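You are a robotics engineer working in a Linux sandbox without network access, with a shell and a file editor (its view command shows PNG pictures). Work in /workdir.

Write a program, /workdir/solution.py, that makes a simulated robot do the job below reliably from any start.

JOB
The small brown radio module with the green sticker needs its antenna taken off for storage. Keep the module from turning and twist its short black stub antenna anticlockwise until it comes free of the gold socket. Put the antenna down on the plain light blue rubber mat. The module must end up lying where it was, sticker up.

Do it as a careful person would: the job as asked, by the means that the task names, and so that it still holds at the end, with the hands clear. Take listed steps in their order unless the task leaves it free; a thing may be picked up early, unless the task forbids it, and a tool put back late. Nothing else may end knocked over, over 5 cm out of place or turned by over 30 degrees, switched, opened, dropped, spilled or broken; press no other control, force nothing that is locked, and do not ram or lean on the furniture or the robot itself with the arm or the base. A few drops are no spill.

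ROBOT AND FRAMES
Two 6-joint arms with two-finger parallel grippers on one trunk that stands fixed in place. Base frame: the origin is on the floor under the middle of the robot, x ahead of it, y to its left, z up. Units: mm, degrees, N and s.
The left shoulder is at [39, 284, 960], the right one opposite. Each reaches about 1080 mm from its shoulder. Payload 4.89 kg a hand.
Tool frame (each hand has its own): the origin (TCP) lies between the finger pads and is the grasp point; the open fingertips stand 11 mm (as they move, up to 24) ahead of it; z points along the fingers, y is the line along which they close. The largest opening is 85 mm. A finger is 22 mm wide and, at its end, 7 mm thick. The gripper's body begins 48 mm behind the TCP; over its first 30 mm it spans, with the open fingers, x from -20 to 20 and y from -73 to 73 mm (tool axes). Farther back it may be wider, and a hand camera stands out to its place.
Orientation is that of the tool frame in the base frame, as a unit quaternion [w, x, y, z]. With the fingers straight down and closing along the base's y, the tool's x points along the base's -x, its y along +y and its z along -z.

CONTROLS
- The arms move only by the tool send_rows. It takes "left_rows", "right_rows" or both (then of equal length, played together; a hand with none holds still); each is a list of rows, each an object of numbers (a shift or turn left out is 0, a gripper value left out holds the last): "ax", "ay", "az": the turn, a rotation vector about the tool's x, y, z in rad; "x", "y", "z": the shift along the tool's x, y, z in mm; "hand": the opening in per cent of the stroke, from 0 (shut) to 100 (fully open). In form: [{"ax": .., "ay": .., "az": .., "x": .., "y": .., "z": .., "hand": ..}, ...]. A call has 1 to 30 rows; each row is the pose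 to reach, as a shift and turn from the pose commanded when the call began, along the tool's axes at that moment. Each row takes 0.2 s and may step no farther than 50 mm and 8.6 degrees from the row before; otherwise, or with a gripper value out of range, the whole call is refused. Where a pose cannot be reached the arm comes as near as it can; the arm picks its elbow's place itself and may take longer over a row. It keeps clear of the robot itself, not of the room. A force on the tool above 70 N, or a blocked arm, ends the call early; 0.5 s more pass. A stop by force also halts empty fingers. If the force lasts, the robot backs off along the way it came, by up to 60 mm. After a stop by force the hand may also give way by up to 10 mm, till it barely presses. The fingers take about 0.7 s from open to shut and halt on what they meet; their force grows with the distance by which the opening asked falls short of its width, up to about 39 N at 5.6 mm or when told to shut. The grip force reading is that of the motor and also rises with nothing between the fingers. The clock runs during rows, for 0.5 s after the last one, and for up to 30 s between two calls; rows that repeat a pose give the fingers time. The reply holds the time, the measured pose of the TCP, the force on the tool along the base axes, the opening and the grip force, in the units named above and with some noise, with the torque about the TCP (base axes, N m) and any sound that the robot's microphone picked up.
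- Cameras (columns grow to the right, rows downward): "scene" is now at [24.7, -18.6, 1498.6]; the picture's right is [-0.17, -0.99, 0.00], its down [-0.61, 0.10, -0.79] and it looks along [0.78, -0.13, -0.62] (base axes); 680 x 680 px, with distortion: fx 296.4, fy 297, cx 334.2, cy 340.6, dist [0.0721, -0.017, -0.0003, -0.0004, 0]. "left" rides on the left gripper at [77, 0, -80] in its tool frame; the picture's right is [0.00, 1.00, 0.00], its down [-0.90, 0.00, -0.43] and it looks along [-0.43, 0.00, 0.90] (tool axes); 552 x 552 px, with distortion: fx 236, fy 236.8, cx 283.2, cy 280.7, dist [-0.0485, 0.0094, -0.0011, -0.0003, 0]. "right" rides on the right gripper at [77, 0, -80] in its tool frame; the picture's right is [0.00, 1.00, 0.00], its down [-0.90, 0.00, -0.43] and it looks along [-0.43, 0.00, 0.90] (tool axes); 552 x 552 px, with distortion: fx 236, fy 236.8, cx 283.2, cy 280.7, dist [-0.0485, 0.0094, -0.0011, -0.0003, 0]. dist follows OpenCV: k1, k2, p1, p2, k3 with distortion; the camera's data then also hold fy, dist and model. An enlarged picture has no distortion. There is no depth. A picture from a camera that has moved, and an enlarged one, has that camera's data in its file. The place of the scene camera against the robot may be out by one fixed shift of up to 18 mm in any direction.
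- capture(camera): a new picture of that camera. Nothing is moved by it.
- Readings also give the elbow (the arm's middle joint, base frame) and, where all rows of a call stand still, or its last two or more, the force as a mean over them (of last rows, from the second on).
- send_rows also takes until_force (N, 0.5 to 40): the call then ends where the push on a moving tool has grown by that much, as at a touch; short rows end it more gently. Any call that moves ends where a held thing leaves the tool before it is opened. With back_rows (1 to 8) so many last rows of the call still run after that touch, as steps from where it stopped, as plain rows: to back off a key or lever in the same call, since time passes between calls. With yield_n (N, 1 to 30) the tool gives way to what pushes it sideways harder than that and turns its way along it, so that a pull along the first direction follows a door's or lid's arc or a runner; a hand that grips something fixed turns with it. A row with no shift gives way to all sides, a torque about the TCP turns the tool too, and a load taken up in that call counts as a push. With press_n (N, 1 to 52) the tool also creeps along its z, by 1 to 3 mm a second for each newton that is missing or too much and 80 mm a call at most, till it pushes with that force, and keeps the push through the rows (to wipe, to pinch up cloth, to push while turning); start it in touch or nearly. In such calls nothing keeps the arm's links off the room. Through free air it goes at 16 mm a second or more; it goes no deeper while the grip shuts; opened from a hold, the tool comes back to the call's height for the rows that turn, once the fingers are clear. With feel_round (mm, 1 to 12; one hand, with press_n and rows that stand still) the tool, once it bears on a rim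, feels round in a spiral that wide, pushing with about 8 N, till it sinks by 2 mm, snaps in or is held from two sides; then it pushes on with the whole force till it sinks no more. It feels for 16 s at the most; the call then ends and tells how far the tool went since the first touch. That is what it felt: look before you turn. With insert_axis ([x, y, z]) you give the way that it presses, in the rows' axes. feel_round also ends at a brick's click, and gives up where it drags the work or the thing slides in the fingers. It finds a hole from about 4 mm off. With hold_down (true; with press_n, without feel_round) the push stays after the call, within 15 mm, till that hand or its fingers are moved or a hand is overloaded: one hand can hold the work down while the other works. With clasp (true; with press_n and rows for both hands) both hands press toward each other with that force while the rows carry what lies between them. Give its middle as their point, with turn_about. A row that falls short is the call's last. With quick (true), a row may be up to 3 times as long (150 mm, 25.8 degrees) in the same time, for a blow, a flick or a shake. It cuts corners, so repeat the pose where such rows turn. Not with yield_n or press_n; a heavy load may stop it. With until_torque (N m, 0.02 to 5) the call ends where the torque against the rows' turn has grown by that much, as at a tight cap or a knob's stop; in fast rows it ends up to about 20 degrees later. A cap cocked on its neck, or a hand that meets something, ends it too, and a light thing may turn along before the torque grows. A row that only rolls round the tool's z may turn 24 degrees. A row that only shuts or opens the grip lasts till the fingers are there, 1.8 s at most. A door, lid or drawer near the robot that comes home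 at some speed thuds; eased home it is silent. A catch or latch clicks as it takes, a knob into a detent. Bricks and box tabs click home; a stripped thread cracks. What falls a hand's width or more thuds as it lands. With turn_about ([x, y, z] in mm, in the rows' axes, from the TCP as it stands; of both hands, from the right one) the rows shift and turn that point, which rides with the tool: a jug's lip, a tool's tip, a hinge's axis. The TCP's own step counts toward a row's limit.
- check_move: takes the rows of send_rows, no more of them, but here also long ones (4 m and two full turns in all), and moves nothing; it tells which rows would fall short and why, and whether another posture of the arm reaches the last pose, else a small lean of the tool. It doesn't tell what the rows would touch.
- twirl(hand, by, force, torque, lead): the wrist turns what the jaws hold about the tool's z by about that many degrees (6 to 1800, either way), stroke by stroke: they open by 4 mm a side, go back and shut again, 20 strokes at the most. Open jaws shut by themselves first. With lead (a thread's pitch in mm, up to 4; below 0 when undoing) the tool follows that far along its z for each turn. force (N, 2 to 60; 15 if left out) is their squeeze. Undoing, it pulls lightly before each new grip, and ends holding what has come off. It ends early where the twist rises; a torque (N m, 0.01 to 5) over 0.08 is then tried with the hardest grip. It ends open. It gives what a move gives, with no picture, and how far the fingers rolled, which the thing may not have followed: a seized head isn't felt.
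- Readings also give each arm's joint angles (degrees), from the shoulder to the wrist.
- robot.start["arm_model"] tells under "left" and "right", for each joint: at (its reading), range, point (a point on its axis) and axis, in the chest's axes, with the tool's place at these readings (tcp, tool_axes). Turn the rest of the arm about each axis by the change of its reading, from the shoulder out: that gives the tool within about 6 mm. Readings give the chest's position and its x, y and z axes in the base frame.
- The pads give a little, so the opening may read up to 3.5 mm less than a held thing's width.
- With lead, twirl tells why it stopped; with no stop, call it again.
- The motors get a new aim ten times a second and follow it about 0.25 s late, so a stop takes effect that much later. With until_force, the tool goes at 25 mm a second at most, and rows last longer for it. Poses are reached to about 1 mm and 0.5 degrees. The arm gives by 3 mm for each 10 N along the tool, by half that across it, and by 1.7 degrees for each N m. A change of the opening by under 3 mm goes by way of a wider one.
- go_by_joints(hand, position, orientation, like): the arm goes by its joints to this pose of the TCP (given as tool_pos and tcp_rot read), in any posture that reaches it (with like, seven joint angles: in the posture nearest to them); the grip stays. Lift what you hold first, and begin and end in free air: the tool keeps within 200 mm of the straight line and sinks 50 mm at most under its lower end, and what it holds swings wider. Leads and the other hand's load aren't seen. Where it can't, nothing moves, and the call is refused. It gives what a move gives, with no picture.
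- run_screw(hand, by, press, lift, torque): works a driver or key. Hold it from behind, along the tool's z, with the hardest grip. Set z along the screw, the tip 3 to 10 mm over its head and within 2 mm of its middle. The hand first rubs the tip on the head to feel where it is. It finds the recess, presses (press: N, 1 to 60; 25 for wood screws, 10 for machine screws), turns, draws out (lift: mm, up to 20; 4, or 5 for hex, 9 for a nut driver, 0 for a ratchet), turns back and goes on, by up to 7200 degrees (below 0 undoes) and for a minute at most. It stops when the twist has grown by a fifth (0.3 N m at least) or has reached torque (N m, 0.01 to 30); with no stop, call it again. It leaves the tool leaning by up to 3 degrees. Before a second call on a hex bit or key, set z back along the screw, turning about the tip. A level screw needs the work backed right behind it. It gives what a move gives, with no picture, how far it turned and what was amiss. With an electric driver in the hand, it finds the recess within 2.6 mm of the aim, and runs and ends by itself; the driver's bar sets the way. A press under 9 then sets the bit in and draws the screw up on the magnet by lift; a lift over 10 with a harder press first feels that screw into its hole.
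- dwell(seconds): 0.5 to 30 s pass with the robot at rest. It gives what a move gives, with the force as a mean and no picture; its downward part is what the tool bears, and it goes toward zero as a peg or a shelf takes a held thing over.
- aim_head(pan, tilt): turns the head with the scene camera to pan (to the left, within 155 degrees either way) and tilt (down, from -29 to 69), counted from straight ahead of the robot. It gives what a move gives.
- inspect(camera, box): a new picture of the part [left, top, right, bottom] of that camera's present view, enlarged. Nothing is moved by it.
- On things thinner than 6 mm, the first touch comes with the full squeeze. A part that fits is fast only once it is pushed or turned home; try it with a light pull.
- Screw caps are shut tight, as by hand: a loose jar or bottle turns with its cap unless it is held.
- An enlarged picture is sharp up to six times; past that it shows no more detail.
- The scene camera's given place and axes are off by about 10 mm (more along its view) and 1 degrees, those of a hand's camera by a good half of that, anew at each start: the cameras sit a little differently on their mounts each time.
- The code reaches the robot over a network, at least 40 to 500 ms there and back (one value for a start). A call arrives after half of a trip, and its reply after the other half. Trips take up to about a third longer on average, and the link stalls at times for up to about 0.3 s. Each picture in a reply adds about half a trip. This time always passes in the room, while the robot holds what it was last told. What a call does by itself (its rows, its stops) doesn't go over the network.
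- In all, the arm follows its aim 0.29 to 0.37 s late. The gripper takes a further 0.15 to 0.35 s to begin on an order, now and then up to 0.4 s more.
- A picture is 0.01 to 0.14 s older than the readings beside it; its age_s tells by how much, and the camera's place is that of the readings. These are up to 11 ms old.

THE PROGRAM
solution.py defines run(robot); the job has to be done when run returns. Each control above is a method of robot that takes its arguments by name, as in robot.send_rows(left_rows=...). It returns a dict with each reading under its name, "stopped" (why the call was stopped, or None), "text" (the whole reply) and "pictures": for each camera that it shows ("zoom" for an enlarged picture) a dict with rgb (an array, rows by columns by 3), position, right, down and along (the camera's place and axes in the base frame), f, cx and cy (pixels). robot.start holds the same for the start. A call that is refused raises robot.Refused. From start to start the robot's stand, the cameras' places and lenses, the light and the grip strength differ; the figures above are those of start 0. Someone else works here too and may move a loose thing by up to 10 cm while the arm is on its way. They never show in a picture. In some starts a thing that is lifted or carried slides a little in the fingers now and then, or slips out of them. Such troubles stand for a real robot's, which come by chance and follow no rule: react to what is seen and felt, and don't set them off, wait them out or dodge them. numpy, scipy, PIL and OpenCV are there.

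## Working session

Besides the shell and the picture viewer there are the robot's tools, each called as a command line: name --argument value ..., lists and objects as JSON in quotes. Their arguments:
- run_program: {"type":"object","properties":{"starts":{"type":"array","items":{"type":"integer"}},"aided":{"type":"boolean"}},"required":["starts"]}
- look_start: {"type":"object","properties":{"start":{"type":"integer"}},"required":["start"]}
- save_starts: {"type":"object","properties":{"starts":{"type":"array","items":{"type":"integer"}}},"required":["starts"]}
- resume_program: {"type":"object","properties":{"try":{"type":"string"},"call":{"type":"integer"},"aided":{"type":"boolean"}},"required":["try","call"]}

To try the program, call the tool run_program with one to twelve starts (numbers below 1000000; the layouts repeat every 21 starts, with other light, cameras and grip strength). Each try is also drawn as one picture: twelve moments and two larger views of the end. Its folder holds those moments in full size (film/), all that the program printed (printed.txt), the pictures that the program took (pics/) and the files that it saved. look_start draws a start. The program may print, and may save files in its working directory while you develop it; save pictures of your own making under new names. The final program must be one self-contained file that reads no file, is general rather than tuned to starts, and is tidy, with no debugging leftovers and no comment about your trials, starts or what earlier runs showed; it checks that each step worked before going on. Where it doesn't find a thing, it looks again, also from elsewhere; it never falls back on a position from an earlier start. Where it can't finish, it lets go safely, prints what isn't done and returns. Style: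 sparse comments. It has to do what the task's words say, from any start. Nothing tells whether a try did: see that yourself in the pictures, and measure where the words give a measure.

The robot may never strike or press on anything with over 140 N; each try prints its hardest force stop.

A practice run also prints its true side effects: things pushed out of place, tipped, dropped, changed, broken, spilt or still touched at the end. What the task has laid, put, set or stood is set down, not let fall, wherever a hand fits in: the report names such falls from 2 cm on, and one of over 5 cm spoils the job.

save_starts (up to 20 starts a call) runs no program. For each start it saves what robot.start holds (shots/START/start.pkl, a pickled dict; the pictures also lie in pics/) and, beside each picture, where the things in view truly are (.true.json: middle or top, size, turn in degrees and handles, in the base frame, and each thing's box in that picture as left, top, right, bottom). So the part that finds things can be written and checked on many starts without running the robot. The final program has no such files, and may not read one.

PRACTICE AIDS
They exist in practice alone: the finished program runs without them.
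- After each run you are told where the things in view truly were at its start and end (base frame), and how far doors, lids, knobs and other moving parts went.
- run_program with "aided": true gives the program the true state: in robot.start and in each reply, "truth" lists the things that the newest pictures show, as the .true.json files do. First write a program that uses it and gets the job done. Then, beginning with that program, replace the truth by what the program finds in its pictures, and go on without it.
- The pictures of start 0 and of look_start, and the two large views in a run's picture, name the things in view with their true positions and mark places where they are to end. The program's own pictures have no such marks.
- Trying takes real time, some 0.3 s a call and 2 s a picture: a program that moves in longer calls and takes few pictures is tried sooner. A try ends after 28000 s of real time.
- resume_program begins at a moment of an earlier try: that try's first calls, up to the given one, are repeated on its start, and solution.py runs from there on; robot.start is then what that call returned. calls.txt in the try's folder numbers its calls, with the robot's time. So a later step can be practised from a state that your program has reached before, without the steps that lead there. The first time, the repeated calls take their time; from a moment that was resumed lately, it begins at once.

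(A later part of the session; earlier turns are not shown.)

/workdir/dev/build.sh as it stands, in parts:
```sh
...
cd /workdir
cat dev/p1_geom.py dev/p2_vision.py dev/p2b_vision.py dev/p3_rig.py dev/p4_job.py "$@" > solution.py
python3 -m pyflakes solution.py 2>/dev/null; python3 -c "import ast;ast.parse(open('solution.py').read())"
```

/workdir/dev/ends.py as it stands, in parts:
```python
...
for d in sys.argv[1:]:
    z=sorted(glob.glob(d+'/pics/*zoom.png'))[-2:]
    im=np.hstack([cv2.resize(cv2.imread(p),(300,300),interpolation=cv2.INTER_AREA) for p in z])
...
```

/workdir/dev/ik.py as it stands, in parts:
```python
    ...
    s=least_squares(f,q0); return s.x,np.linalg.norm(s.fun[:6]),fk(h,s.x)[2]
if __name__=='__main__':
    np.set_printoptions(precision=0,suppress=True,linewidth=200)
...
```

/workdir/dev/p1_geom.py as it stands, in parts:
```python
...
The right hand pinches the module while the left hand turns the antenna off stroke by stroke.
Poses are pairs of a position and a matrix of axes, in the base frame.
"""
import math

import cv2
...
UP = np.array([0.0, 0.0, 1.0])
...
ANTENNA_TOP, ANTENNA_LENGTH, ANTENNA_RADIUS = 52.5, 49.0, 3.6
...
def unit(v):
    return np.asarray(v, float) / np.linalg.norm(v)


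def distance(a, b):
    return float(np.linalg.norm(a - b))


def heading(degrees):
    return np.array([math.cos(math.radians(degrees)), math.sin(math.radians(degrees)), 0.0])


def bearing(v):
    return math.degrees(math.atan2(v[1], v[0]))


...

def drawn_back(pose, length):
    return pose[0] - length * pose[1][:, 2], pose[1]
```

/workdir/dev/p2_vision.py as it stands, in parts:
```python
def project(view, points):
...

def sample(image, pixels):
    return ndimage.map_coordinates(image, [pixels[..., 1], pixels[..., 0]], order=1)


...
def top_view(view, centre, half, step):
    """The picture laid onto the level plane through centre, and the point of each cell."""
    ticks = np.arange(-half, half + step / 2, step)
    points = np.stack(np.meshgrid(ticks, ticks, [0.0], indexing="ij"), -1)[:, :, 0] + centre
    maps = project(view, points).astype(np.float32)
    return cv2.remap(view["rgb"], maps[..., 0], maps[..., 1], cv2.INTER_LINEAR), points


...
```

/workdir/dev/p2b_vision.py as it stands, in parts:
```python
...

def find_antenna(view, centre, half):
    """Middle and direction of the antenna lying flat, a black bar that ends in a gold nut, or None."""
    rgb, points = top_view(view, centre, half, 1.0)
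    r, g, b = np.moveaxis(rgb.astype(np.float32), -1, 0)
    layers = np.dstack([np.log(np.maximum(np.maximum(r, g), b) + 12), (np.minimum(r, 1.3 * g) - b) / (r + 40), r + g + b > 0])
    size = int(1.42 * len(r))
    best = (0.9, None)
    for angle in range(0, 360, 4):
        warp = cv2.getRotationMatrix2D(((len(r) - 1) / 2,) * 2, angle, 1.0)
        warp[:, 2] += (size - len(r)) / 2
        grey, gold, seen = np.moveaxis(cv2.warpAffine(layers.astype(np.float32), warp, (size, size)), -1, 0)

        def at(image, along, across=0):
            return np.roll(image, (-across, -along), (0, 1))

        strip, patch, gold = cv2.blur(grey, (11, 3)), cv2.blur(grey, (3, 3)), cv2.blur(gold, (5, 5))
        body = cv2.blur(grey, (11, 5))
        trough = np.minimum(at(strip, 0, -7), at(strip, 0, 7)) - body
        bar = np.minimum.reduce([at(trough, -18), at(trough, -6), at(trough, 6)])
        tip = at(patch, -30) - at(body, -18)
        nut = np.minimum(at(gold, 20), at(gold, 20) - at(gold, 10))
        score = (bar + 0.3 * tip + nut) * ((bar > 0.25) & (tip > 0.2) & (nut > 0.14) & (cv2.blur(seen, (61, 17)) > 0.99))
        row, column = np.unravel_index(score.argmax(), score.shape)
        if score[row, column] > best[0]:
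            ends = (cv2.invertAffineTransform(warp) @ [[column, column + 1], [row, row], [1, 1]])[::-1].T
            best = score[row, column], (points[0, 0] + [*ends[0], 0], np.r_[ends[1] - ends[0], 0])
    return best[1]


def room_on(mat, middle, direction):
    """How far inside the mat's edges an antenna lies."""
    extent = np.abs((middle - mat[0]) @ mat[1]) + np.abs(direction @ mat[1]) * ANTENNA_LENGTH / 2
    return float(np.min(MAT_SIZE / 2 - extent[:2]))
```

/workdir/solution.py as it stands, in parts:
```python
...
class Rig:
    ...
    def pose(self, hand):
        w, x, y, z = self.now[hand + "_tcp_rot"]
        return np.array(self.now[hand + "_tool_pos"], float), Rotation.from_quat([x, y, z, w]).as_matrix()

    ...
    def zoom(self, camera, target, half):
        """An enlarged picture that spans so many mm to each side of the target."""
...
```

View /tmp/a.png

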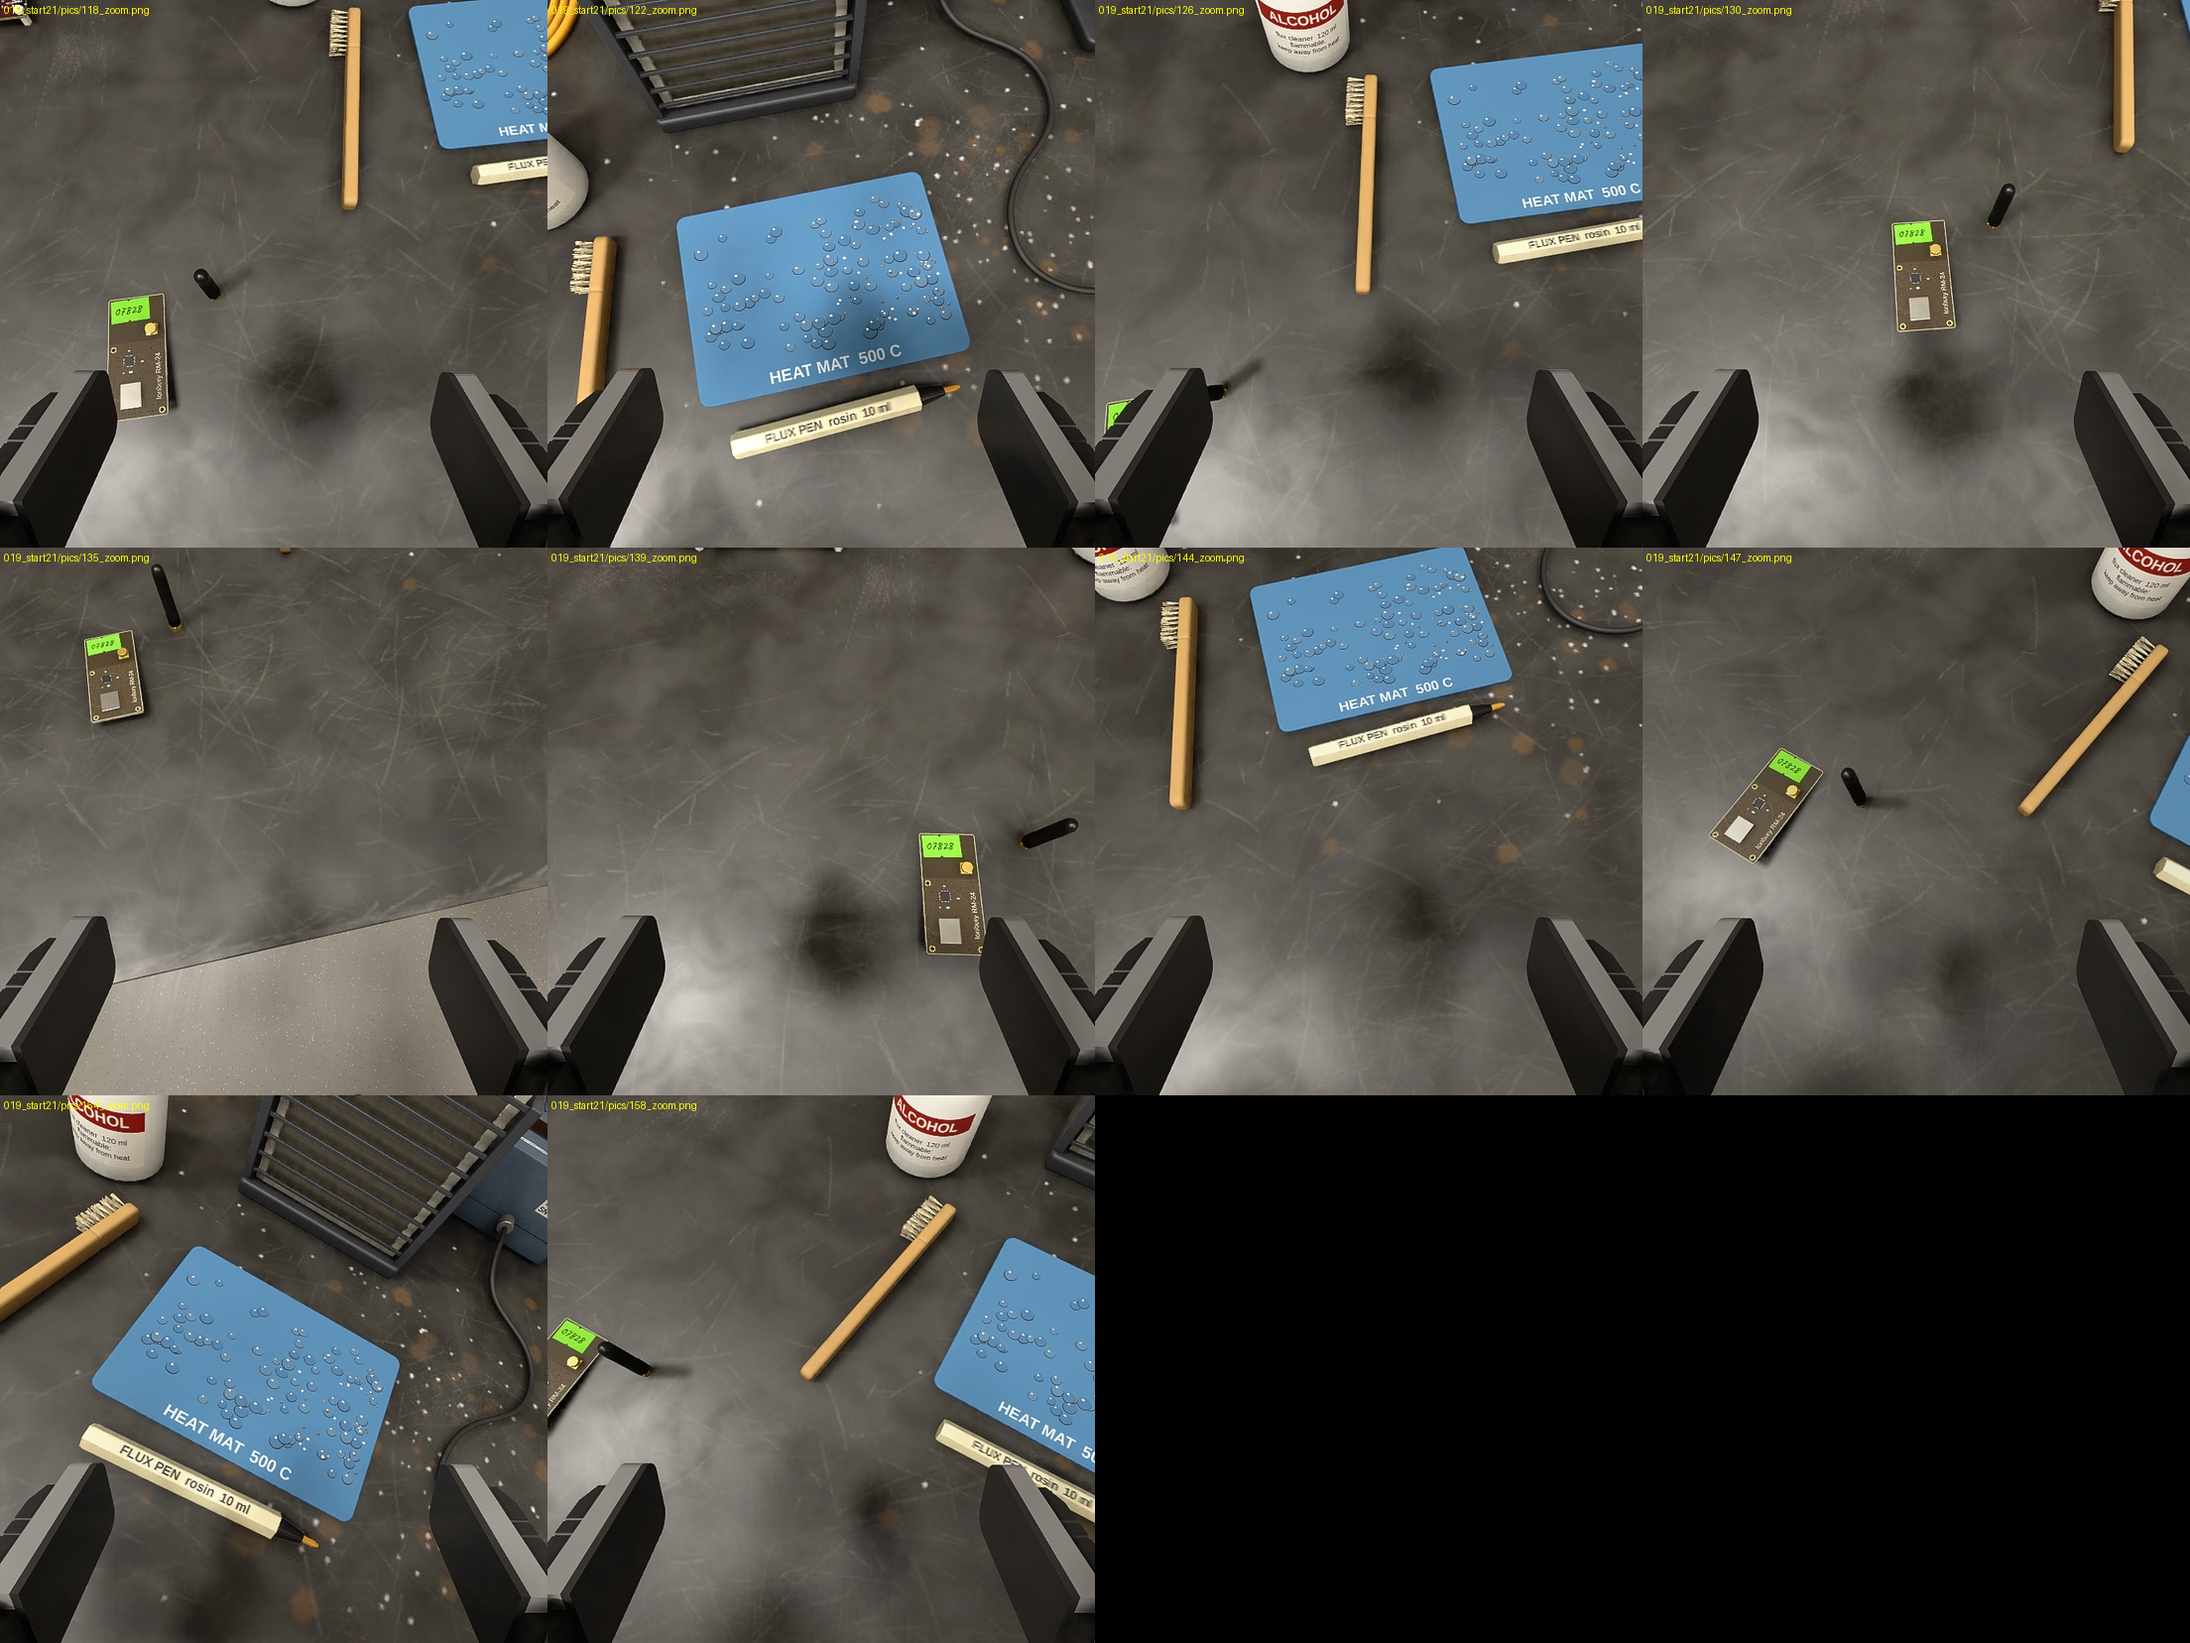

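View /tmp/b.png

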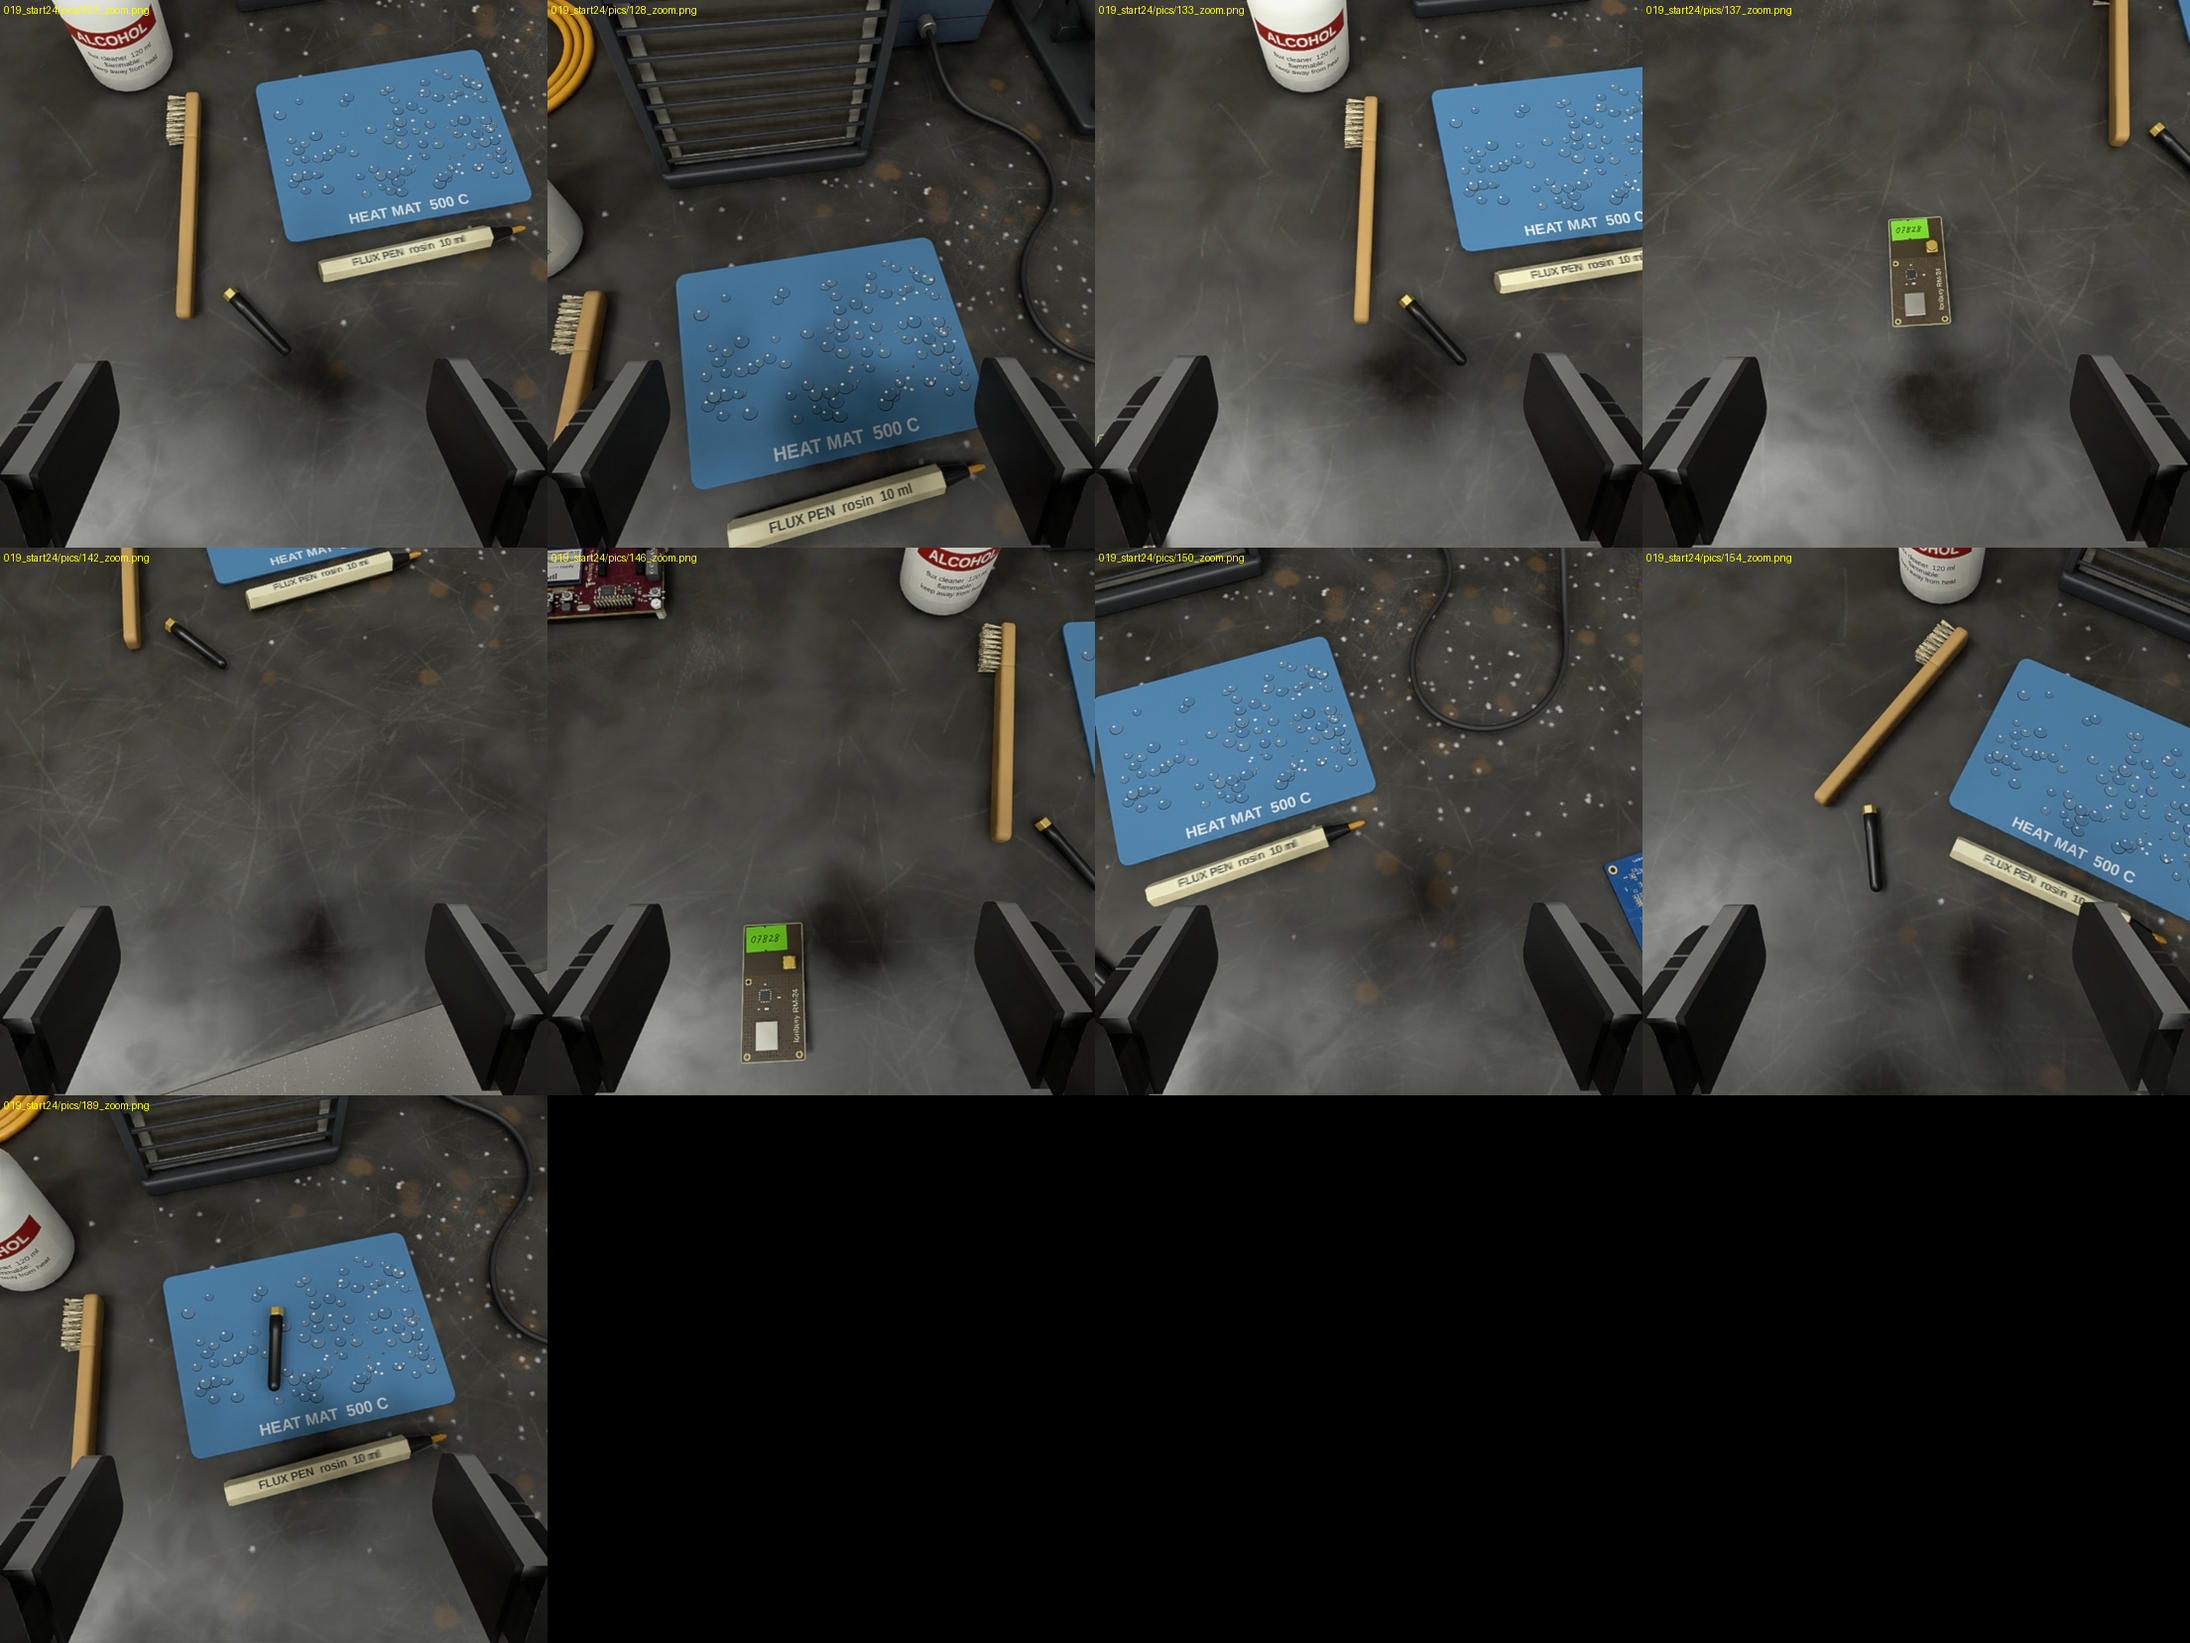

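```bash
cd /workdir; cp dev/p2b_vision.py dev/p2b_old.py; cp dev/p4_job.py dev/p4_old.py; cp solution.py dev/sol_v3_debug.py
python3 - <<'E'
s=open('dev/p2b_vision.py').read()
a=s.index('def find_antenna'); b=s.index('def room_on')
new='''def antenna_matcher(view, length):
    """A function that rates antennas (middles, axes from tip to nut) by the picture; a match is over 0."""
    scale = view["f"] / length
    r, g, b = np.moveaxis(view["rgb"].astype(np.float32), -1, 0)
    matt = ndimage.grey_opening(np.log(np.maximum(np.maximum(r, g), b) + 12), size=int(3 * scale) | 1)
    grey = cv2.GaussianBlur(matt - np.median(matt), (0, 0), 0.9 * scale)
    gold = cv2.GaussianBlur((np.minimum(r, 1.3 * g) - b) / (r + 40), (0, 0), 1.2 * scale)

    def match(middles, axes):
        ray = unit(middles - view["position"])
        side = unit(np.cross(axes, ray) + 1e-6)
        onward = np.cross(ray, side)

        def at(image, along, across=0.0, beyond=0.0):
            return sample(image, project(view, middles + along * axes + across * side + beyond * onward), np.nan)

        stations = (-20, -12, -4, 4, 12)
        body = np.array([(at(grey, s, -2) + at(grey, s, 2)) / 2 for s in stations])
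        flanks = np.array([np.minimum(at(grey, s, -6), at(grey, s, 6)) for s in stations]) - body
        tip = at(grey, -21, 0, -5.5) - at(grey, -21, 0, -1.5)
        nut = at(gold, 21.5) - np.maximum(at(gold, 10), np.minimum(at(gold, 21.5, -9), at(gold, 21.5, 9)))
        end = at(grey, 21.5, 0, 6) - body[-1]
        nut_shows = np.clip(3 * np.sum(axes * onward, -1) - 1.5, 0, 1)
        signs = np.array([flanks.mean(0) - 0.25, flanks.min(0) - 0.08, -body.max(0) - 0.2,
                          tip - 0.08, end - 0.15, 2 * nut - 0.25 * nut_shows + 0.1 * (1 - nut_shows)])
        return np.nan_to_num(np.minimum(np.tanh(signs), 10 * signs).mean(0), nan=-9)

    return match, grey


def find_antenna(views, centre, half):
    """Middle and axis of the loose antenna, lying or standing near the centre, as all views show it, or None."""
    matches, greys = zip(*(antenna_matcher(view, distance(view["position"], centre)) for view in views))
    random, best = np.random.default_rng(0), (0.1, None)
    for axes in (np.array([heading(a) for a in range(0, 360, 6)]), -UP[None]):
        height = antenna_height(axes[0])
        grey, points = top_view(dict(views[-1], rgb=greys[-1]), centre + height * UP, half, 1.5)
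        points = points[(grey < -0.2) & (ndimage.grey_closing(grey, size=9) - grey > 0.2)]
        if not len(points):
            continue
        scores = matches[-1](*np.broadcast_arrays(points[:, None], axes))
        point, attitude = np.unravel_index(scores.argmax(), scores.shape)
        found = np.array([points[point], axes[attitude]])
        for spread in np.geomspace(4, 0.3, 12):
            tries = found + spread * random.normal(size=(1500, 2, 3)) * [[1], [0.04]]
            tries[0] = found
            middles, directions = tries[:, 0], unit(tries[:, 1])
            gap = middles[:, 2] - centre[2] - antenna_height(directions)
            scores = np.array([match(middles, directions) for match in matches])
            scores = (scores.mean(0) + scores.min(0)) / 2 - np.maximum(0.004 * gap, -0.05 * gap)
            found = np.array([middles[scores.argmax()], directions[scores.argmax()]])
        if scores.max() > best[0]:
            best = scores.max(), found
    return best[1]


'''
s=s[:a]+new+s[b:]
open('dev/p2b_vision.py','w').write(s)
s=open('dev/p1_geom.py').read()
s=s.replace("return np.asarray(v, float) / np.linalg.norm(v)","return v / np.linalg.norm(v, axis=-1, keepdims=True)")
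s=s.replace('''def drawn_back(pose, length):
    return pose[0] - length * pose[1][:, 2], pose[1]
''','''def drawn_back(pose, length):
    return pose[0] - length * pose[1][:, 2], pose[1]


def antenna_height(axis):
    """Of the antenna's middle over the surface that it touches."""
    rise = np.abs(axis[..., 2])
    return rise * ANTENNA_LENGTH / 2 + (1 - rise ** 2) * ANTENNA_RADIUS
''')
open('dev/p1_geom.py','w').write(s)
s=open('dev/p2_vision.py').read()
s=s.replace('''def sample(image, pixels):
    return ndimage.map_coordinates(image, [pixels[..., 1], pixels[..., 0]], order=1)''','''def sample(image, pixels, outside=0.0):
    return ndimage.map_coordinates(image, [pixels[..., 1], pixels[..., 0]], order=1, cval=outside)''')
open('dev/p2_vision.py','w').write(s)
E
cat > dev/ant_test.py <<'E'
import sys,pickle,json,time,glob,re
src=''.join(open('/workdir/dev/'+f).read() for f in ('p1_geom.py','p2_vision.py','p2b_vision.py'))
src=src.replace("        if scores.max() > best[0]:","        INFO.append(round(float(scores.max()),2))\n        if scores.max() > best[0]:")
INFO=[]
exec(src)
np.set_printoptions(precision=2,suppress=True)
def load(p):
    v=json.load(open(p[:-4]+'.json')); v={k:(np.array(x) if isinstance(x,list) else x) for k,x in v.items()}; v['rgb']=cv2.imread(p)[...,::-1].copy(); return v
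def centre(v):
    d=v['along']+v['right']*(276-v['cx'])/v['f']+v['down']*(276-v['cy'])/v['f']
    return v['position']+d*(800-v['position'][2])/d[2]
def one(p):
    v=load(p)
    if v['rgb'].shape[0]!=552 or v['f']>620: return None
    t=time.time(); INFO.clear(); r=find_antenna([v],centre(v),160)
    return ' '.join(map(str,(p.replace('runs/','').replace('/pics','').replace('_zoom.png',''),r is not None and (r[0].round(),round(bearing(r[1])),round(math.degrees(math.asin(r[1][2])))),INFO,round(time.time()-t,1))))
if __name__=='__main__':
  from multiprocessing import Pool
  ps=[p for d in sys.argv[1:] for p in sorted(glob.glob(d+'/pics/*zoom.png'))]
  for l in Pool(4).map(one,ps):
    if l: print(l.replace('array',''))
E
nproc; python3 dev/ant_test.py runs/019_start21 runs/019_start24 runs/018_start1[12]
```

```text
2
019_start21/118 (([816.,  38., 824.]), -150, -84) [0.21, 0.67] 0.7
019_start21/122 (([ 875., -227.,  822.]), -104, -62) [0.19, 0.7] 1.4
019_start21/126 (([816.,  33., 824.]), 90, -74) [-0.05, 0.72] 0.5
019_start21/130 (([813.,  38., 824.]), -32, -87) [0.18, 0.66] 0.3
019_start21/135 (([815.,  37., 824.]), 1, -86) [0.66, 0.68] 0.4
019_start21/139 (([815.,  39., 825.]), -46, -88) [0.73, 0.73] 0.4
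019_start21/144 (([ 867., -223.,  823.]), -28, -64) [0.16, 0.53] 0.6
019_start21/147 (([816.,  34., 825.]), -122, -87) [0.15, 0.72] 0.7
019_start21/154 (([ 869., -227.,  824.]), -47, -75) [0.48, 0.54] 1.0
019_start21/158 (([817.,  33., 825.]), 97, -88) [0.76, 0.79] 0.6
019_start24/123 (([863., -77., 824.]), 20, -75) [0.42, 0.48] 1.0
019_start24/128 (([ 888., -201.,  824.]), -100, -77) [0.28, 0.38] 1.7
019_start24/133 (([854., -83., 808.]), 34, 10) [0.44, -0.06] 0.7
019_start24/137 (([865., -63., 810.]), 29, -17) [0.14, 0.05] 0.7
019_start24/142 (([852., -83., 807.]), 37, 7) [0.47, 0.18] 0.4
019_start24/146 (([855., -76., 812.]), 37, 20) [0.31, 0.23] 1.1
019_start24/150 (([ 951., -295.,  824.]), -56, -84) [0.07, 0.16] 0.8
019_start24/154 (([864., -82., 824.]), 46, -73) [0.46, 0.51] 0.6
019_start24/189 (([ 947., -165.,  807.]), -14, 8) [0.64, 0.59] 1.4
018_start11/116 (([839.,  84., 808.]), -161, 11) [0.56, 0.5] 0.5
018_start11/150 (([ 952., -136.,  809.]), 167, 12) [0.7, 0.63] 1.0
018_start12/118 (([841.,  25., 807.]), 151, -8) [0.54, 0.43] 0.6
018_start12/157 (([ 953., -173.,  808.]), 165, -10) [0.73, 0.62] 0.6
```

```bash
cd /workdir; python3 - <<'E'
s=open('dev/p2b_vision.py').read()
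a=s.index('def find_antenna'); b=s.index('def room_on')
new='''def find_antenna(views, centre, half):
    """Middle and axis of the loose antenna, lying or standing near the centre, as all views show it, or None."""
    matches, greys = zip(*(antenna_matcher(view, distance(view["position"], centre)) for view in views))

    def rate(middles, axes):
        scores = np.array([match(middles, axes) for match in matches])
        gap = middles[..., 2] - centre[2] - antenna_height(axes)
        return (scores.mean(0) + scores.min(0)) / 2 - np.maximum(0.004 * gap, -0.05 * gap)

    random, best = np.random.default_rng(0), (0.1, None)
    for axes, lift in itertools.product((np.array([heading(a) for a in range(0, 360, 8)]), -UP[None]), (1, 8)):
        tops = [top_view(dict(view, rgb=grey), centre + (antenna_height(axes[0]) + lift) * UP, half, 1.5)
                for view, grey in zip(views, greys)]
        dark = np.all([(top < -0.1) & (ndimage.grey_closing(top, size=9) - top > 0.15) for top, _ in tops], 0)
        if not dark.any():
            continue
        tries = np.stack(np.broadcast_arrays(tops[0][1][dark][:, None], axes), 2).reshape(-1, 2, 3)
        for spread in np.geomspace(4, 0.3, 12):
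            scores = rate(tries[:, 0], tries[:, 1])
            found = tries[scores.argmax()]
            tries = found + spread * random.normal(size=(1500, 2, 3)) * [[1], [0.04]]
            tries[:, 1], tries[0] = unit(tries[:, 1]), found
        if scores.max() > best[0]:
            best = scores.max(), found
    return best[1]


'''
s=s[:a]+new+s[b:]
open('dev/p2b_vision.py','w').write(s)
s=open('dev/p1_geom.py').read()
s=s.replace("import math\n","import itertools\nimport math\n",1)
open('dev/p1_geom.py','w').write(s)
E
cat > dev/ant_pair.py <<'E'
import sys; sys.path.insert(0,'/workdir/dev')
from ant_test import *
def pair(a):
    d,i,j=a
    vs=[load(f'runs/{d}/pics/{k:03d}_zoom.png') for k in (i,j)]
    c=(centre(vs[0])+centre(vs[1]))/2
    t=time.time(); INFO.clear(); r=find_antenna(vs,c,160)
    return ' '.join(map(str,(d,i,j,'base',round(distance(vs[0]['position'],vs[1]['position'])),r is not None and (r[0].round(1),round(bearing(r[1])),round(math.degrees(math.asin(r[1][2])))),INFO,round(time.time()-t,1)))).replace('array','')
if __name__=='__main__':
    from multiprocessing import Pool
    A='019_start21';B='019_start24'
    ps=[(A,118,130),(A,118,135),(A,118,139),(A,130,147),(A,147,158),(A,139,130),(A,118,126),(A,122,144),(A,122,154),(A,144,154),(A,126,144),(B,123,133),(B,123,142),(B,123,154),(B,133,146),(B,142,154),(B,128,150),(B,123,150),(B,123,128)]
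    for l in Pool(2).map(pair,ps): print(l)
E
python3 dev/ant_pair.py
```

```text
019_start21 118 130 base 87 (([815.3,  37.5, 824.8]), -173, -86) [-0.12, 0.27, 0.64, 0.64] 0.4
019_start21 118 135 base 149 (([815.7,  37.5, 826.3]), -155, -87) [-0.02, -0.02, 0.65, 0.65] 0.4
019_start21 118 139 base 141 (([815.3,  37.2, 824.7]), -157, -86) [0.03, 0.03, 0.67, 0.67] 0.3
019_start21 130 147 base 126 (([816.8,  36.2, 824.5]), -172, -86) [-0.22, -0.13, 0.62, 0.62] 0.4
019_start21 147 158 base 68 (([816.6,  34.6, 824.5]), -122, -86) [0.09, -0.04, 0.73, 0.73] 0.5
019_start21 139 130 base 74 (([813.9,  38.5, 824.6]), -35, -87) [-0.56, -0.56, 0.66, 0.66] 0.3
019_start21 118 126 base 68 (([817.1,  37.5, 824.5]), -131, -85) [0.3, 0.06, 0.45, 0.45] 0.5
019_start21 122 144 base 132 (([964.6, -76. , 820.5]), -169, 47) [0.09, 0.23, -0.46, -0.64] 0.5
019_start21 122 154 base 67 (([1065. , -116.5,  820.1]), 17, -49) [0.16, 0.16, 0.28, 0.24] 0.7
019_start21 144 154 base 78 (([ 866.8, -225.2,  822.7]), -50, -63) [0.02, 0.04, 0.26, 0.0] 0.5
019_start21 126 144 base 100 False [-0.03, -0.17, -0.27, -1.35] 0.6
019_start24 123 133 base 43 (([854.3, -83.9, 805.8]), 35, 5) [0.41, 0.41, 0.22, 0.22] 0.6
019_start24 123 142 base 148 (([854.1, -83.7, 803.8]), 34, 0) [0.38, 0.19, 0.1, -0.44] 0.5
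019_start24 123 154 base 42 (([ 874.5, -218. ,  823. ]), -60, -65) [0.43, 0.43, -0.2, 0.45] 0.7
019_start24 133 146 base 100 False [-0.07, -0.07, 0.06, 0.03] 0.4
019_start24 142 154 base 162 (([853.6, -83.4, 804.2]), 34, 1) [0.42, 0.14, 0.17, 0.17] 0.5
019_start24 128 150 base 109 False [-0.08, -0.14, -0.28, -1.0] 0.6
019_start24 123 150 base 144 False [-0.69, -0.94, -0.35, -0.03] 0.4
019_start24 123 128 base 107 (([968.6, -70.9, 804. ]), -1, 1) [0.12, 0.11, -0.32, -0.55] 0.5
```

```bash
cd /workdir; cat > /tmp/signs.py <<'E'
import sys; sys.path.insert(0,'/workdir/dev')
import ant_test
from ant_test import *
s2=ant_test.src.replace("        return np.nan_to_num(np.minimum(np.tanh","        global SIGNS; SIGNS=signs\n        return np.nan_to_num(np.minimum(np.tanh")
G={'INFO':[]}; exec(s2,G)
def show(d,i,j):
    vs=[load(f'runs/{d}/pics/{k:03d}_zoom.png') for k in (i,j)]
    c=(centre(vs[0])+centre(vs[1]))/2
    r=G['find_antenna'](vs,c,160)
    print(d,i,j,r[0].round(),r[1])
    for v in vs:
        m,_=G['antenna_matcher'](v,distance(v['position'],c)); sc=m(r[:1],r[1:]); print('   ',sc,G['SIGNS'].ravel())
A='019_start21';B='019_start24'
for a in [(A,118,130),(A,122,144),(A,122,154),(A,144,154),(B,123,133),(B,123,142),(B,142,154),(B,123,154),(B,123,128)]: show(*a)
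v=load(f'runs/{B}/pics/123_zoom.png'); m,g=G['antenna_matcher'](v,240)
t,_=top_view(v,np.array([854,-84,803.6]),40,0.2); t2,_=top_view(dict(v,rgb=g),np.array([854,-84,803.6]),40,0.2)
cv2.imwrite('/tmp/a.png',np.hstack([np.clip(t[...,::-1]*2.0,0,255),np.dstack([np.clip(128+t2*150,0,255)]*3)]))
E
python3 /tmp/signs.py
```

```text
019_start21 118 130 [815.  37. 825.] [-0.07 -0.01 -1.  ]
    [0.65] [0.86 0.88 0.71 0.83 1.34 0.38]
    [0.64] [0.82 0.87 0.8  0.53 1.12 0.54]
019_start21 122 144 [965. -76. 821.] [-0.67 -0.13  0.73]
    [0.23] [0.25 0.35 0.24 0.1  0.16 0.34]
    [0.26] [0.01 0.01 0.3  0.26 1.02 0.19]
019_start21 122 154 [1065. -117.  820.] [ 0.63  0.2  -0.75]
    [0.41] [0.24 0.34 0.78 0.38 0.99 0.11]
    [0.24] [0.06 0.16 0.42 0.42 0.4  0.06]
019_start21 144 154 [ 867. -225.  823.] [ 0.28 -0.34 -0.89]
    [0.36] [0.37 0.45 0.69 0.32 0.47 0.06]
    [0.22] [0.13 0.24 0.33 0.14 0.48 0.05]
019_start24 123 133 [854. -84. 806.] [0.81 0.57 0.09]
    [0.41] [0.38 0.47 0.61 0.21 0.67 0.35]
    [0.41] [0.17 0.22 0.68 0.61 0.63 0.42]
019_start24 123 142 [854. -84. 804.] [0.83 0.56 0.01]
    [0.38] [0.32 0.44 0.57 0.2  0.62 0.32]
    [0.38] [0.17 0.25 0.58 0.61 0.64 0.27]
019_start24 142 154 [854. -83. 804.] [0.83 0.56 0.02]
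    [0.42] [0.23 0.31 0.6  0.67 0.63 0.35]
    [0.42] [0.27 0.34 0.41 0.94 0.56 0.3 ]
019_start24 123 154 [ 874. -218.  823.] [ 0.21 -0.37 -0.9 ]
    [0.47] [0.14 0.21 0.61 0.99 1.6  0.25]
    [0.44] [0.43 0.58 0.51 0.43 0.92 0.1 ]
019_start24 123 128 [969. -71. 804.] [ 1.   -0.02  0.02]
    [0.1] [0.02 0.01 0.15 0.04 0.32 0.05]
    [0.2] [ 0.23  0.18  0.19  0.78  0.29 -0.03][ WARN:0@6.260] global loadsave.cpp:1063 imwrite_ Unsupported depth image for selected encoder is fallbacked to CV_8U.
```

View /tmp/a.png

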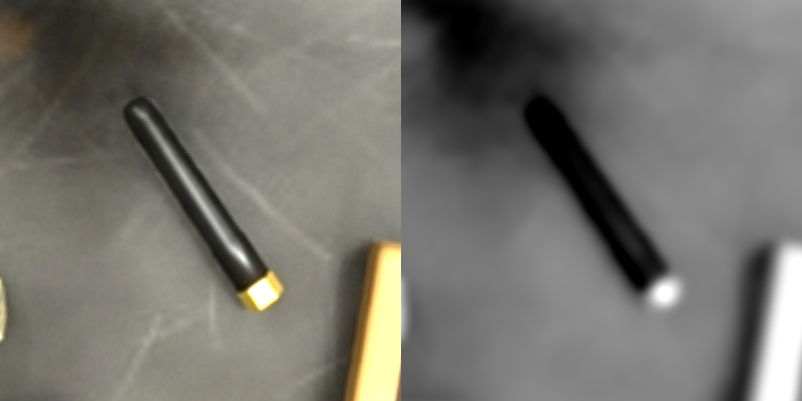

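```bash
cd /workdir; python3 - <<'E'
s=open('dev/p2b_vision.py').read()
s=s.replace('''        return (scores.mean(0) + scores.min(0)) / 2 - np.maximum(0.004 * gap, -0.05 * gap)
''','''        stable = (np.abs(axes[..., 2]) < 0.4) | (axes[..., 2] < -0.985)
        return (scores.mean(0) + scores.min(0)) / 2 - np.maximum(0.004 * gap, -0.05 * gap) - ~stable
''').replace("(0.1, None)","(0.2, None)")
open('dev/p2b_vision.py','w').write(s)
E
python3 dev/ant_pair.py
```

```text
019_start21 118 130 base 87 (([815.3,  37.5, 824.8]), -173, -86) [-0.12, -0.02, 0.64, 0.64] 0.4
019_start21 118 135 base 149 (([815.7,  37.5, 826.3]), -155, -87) [-0.02, -0.02, 0.65, 0.65] 0.4
019_start21 118 139 base 141 (([815.3,  37.2, 824.7]), -157, -86) [-0.57, -0.57, 0.67, 0.67] 0.3
019_start21 130 147 base 126 (([816.8,  36.2, 824.5]), -172, -86) [-0.22, -0.23, 0.62, 0.62] 0.4
019_start21 147 158 base 68 (([816.6,  34.6, 824.5]), -122, -86) [-0.01, -0.06, 0.73, 0.73] 0.5
019_start21 139 130 base 74 (([813.9,  38.5, 824.6]), -35, -87) [-0.56, -0.56, 0.66, 0.66] 0.3
019_start21 118 126 base 68 (([817.1,  37.5, 824.5]), -131, -85) [0.06, 0.06, 0.45, 0.45] 0.5
019_start21 122 144 base 132 False [0.09, 0.13, -1.21, -1.2] 0.5
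019_start21 122 154 base 67 False [0.16, 0.16, 0.03, 0.01] 0.7
019_start21 144 154 base 78 False [0.02, 0.04, 0.01, -0.02] 0.5
019_start21 126 144 base 100 False [-0.03, -0.17, -1.58, -1.35] 0.6
019_start24 123 133 base 43 (([854.3, -83.9, 805.8]), 35, 5) [0.41, 0.41, 0.22, 0.22] 0.7
019_start24 123 142 base 148 (([854.1, -83.7, 803.8]), 34, 0) [0.38, 0.1, 0.0, -0.61] 0.5
019_start24 123 154 base 42 (([853.9, -84.4, 808.2]), 35, 11) [0.43, 0.43, -0.22, -0.88] 0.7
019_start24 133 146 base 100 False [-0.07, -0.07, -0.28, -1.2] 0.5
019_start24 142 154 base 162 (([853.6, -83.4, 804.2]), 34, 1) [0.42, 0.13, -0.4, -0.4] 0.5
019_start24 128 150 base 109 False [-0.08, -0.14, -0.87, -1.06] 0.6
019_start24 123 150 base 144 False [-0.69, -0.94, -0.54, -0.4] 0.4
019_start24 123 128 base 107 False [0.12, 0.11, -0.55, -0.84] 0.6
```

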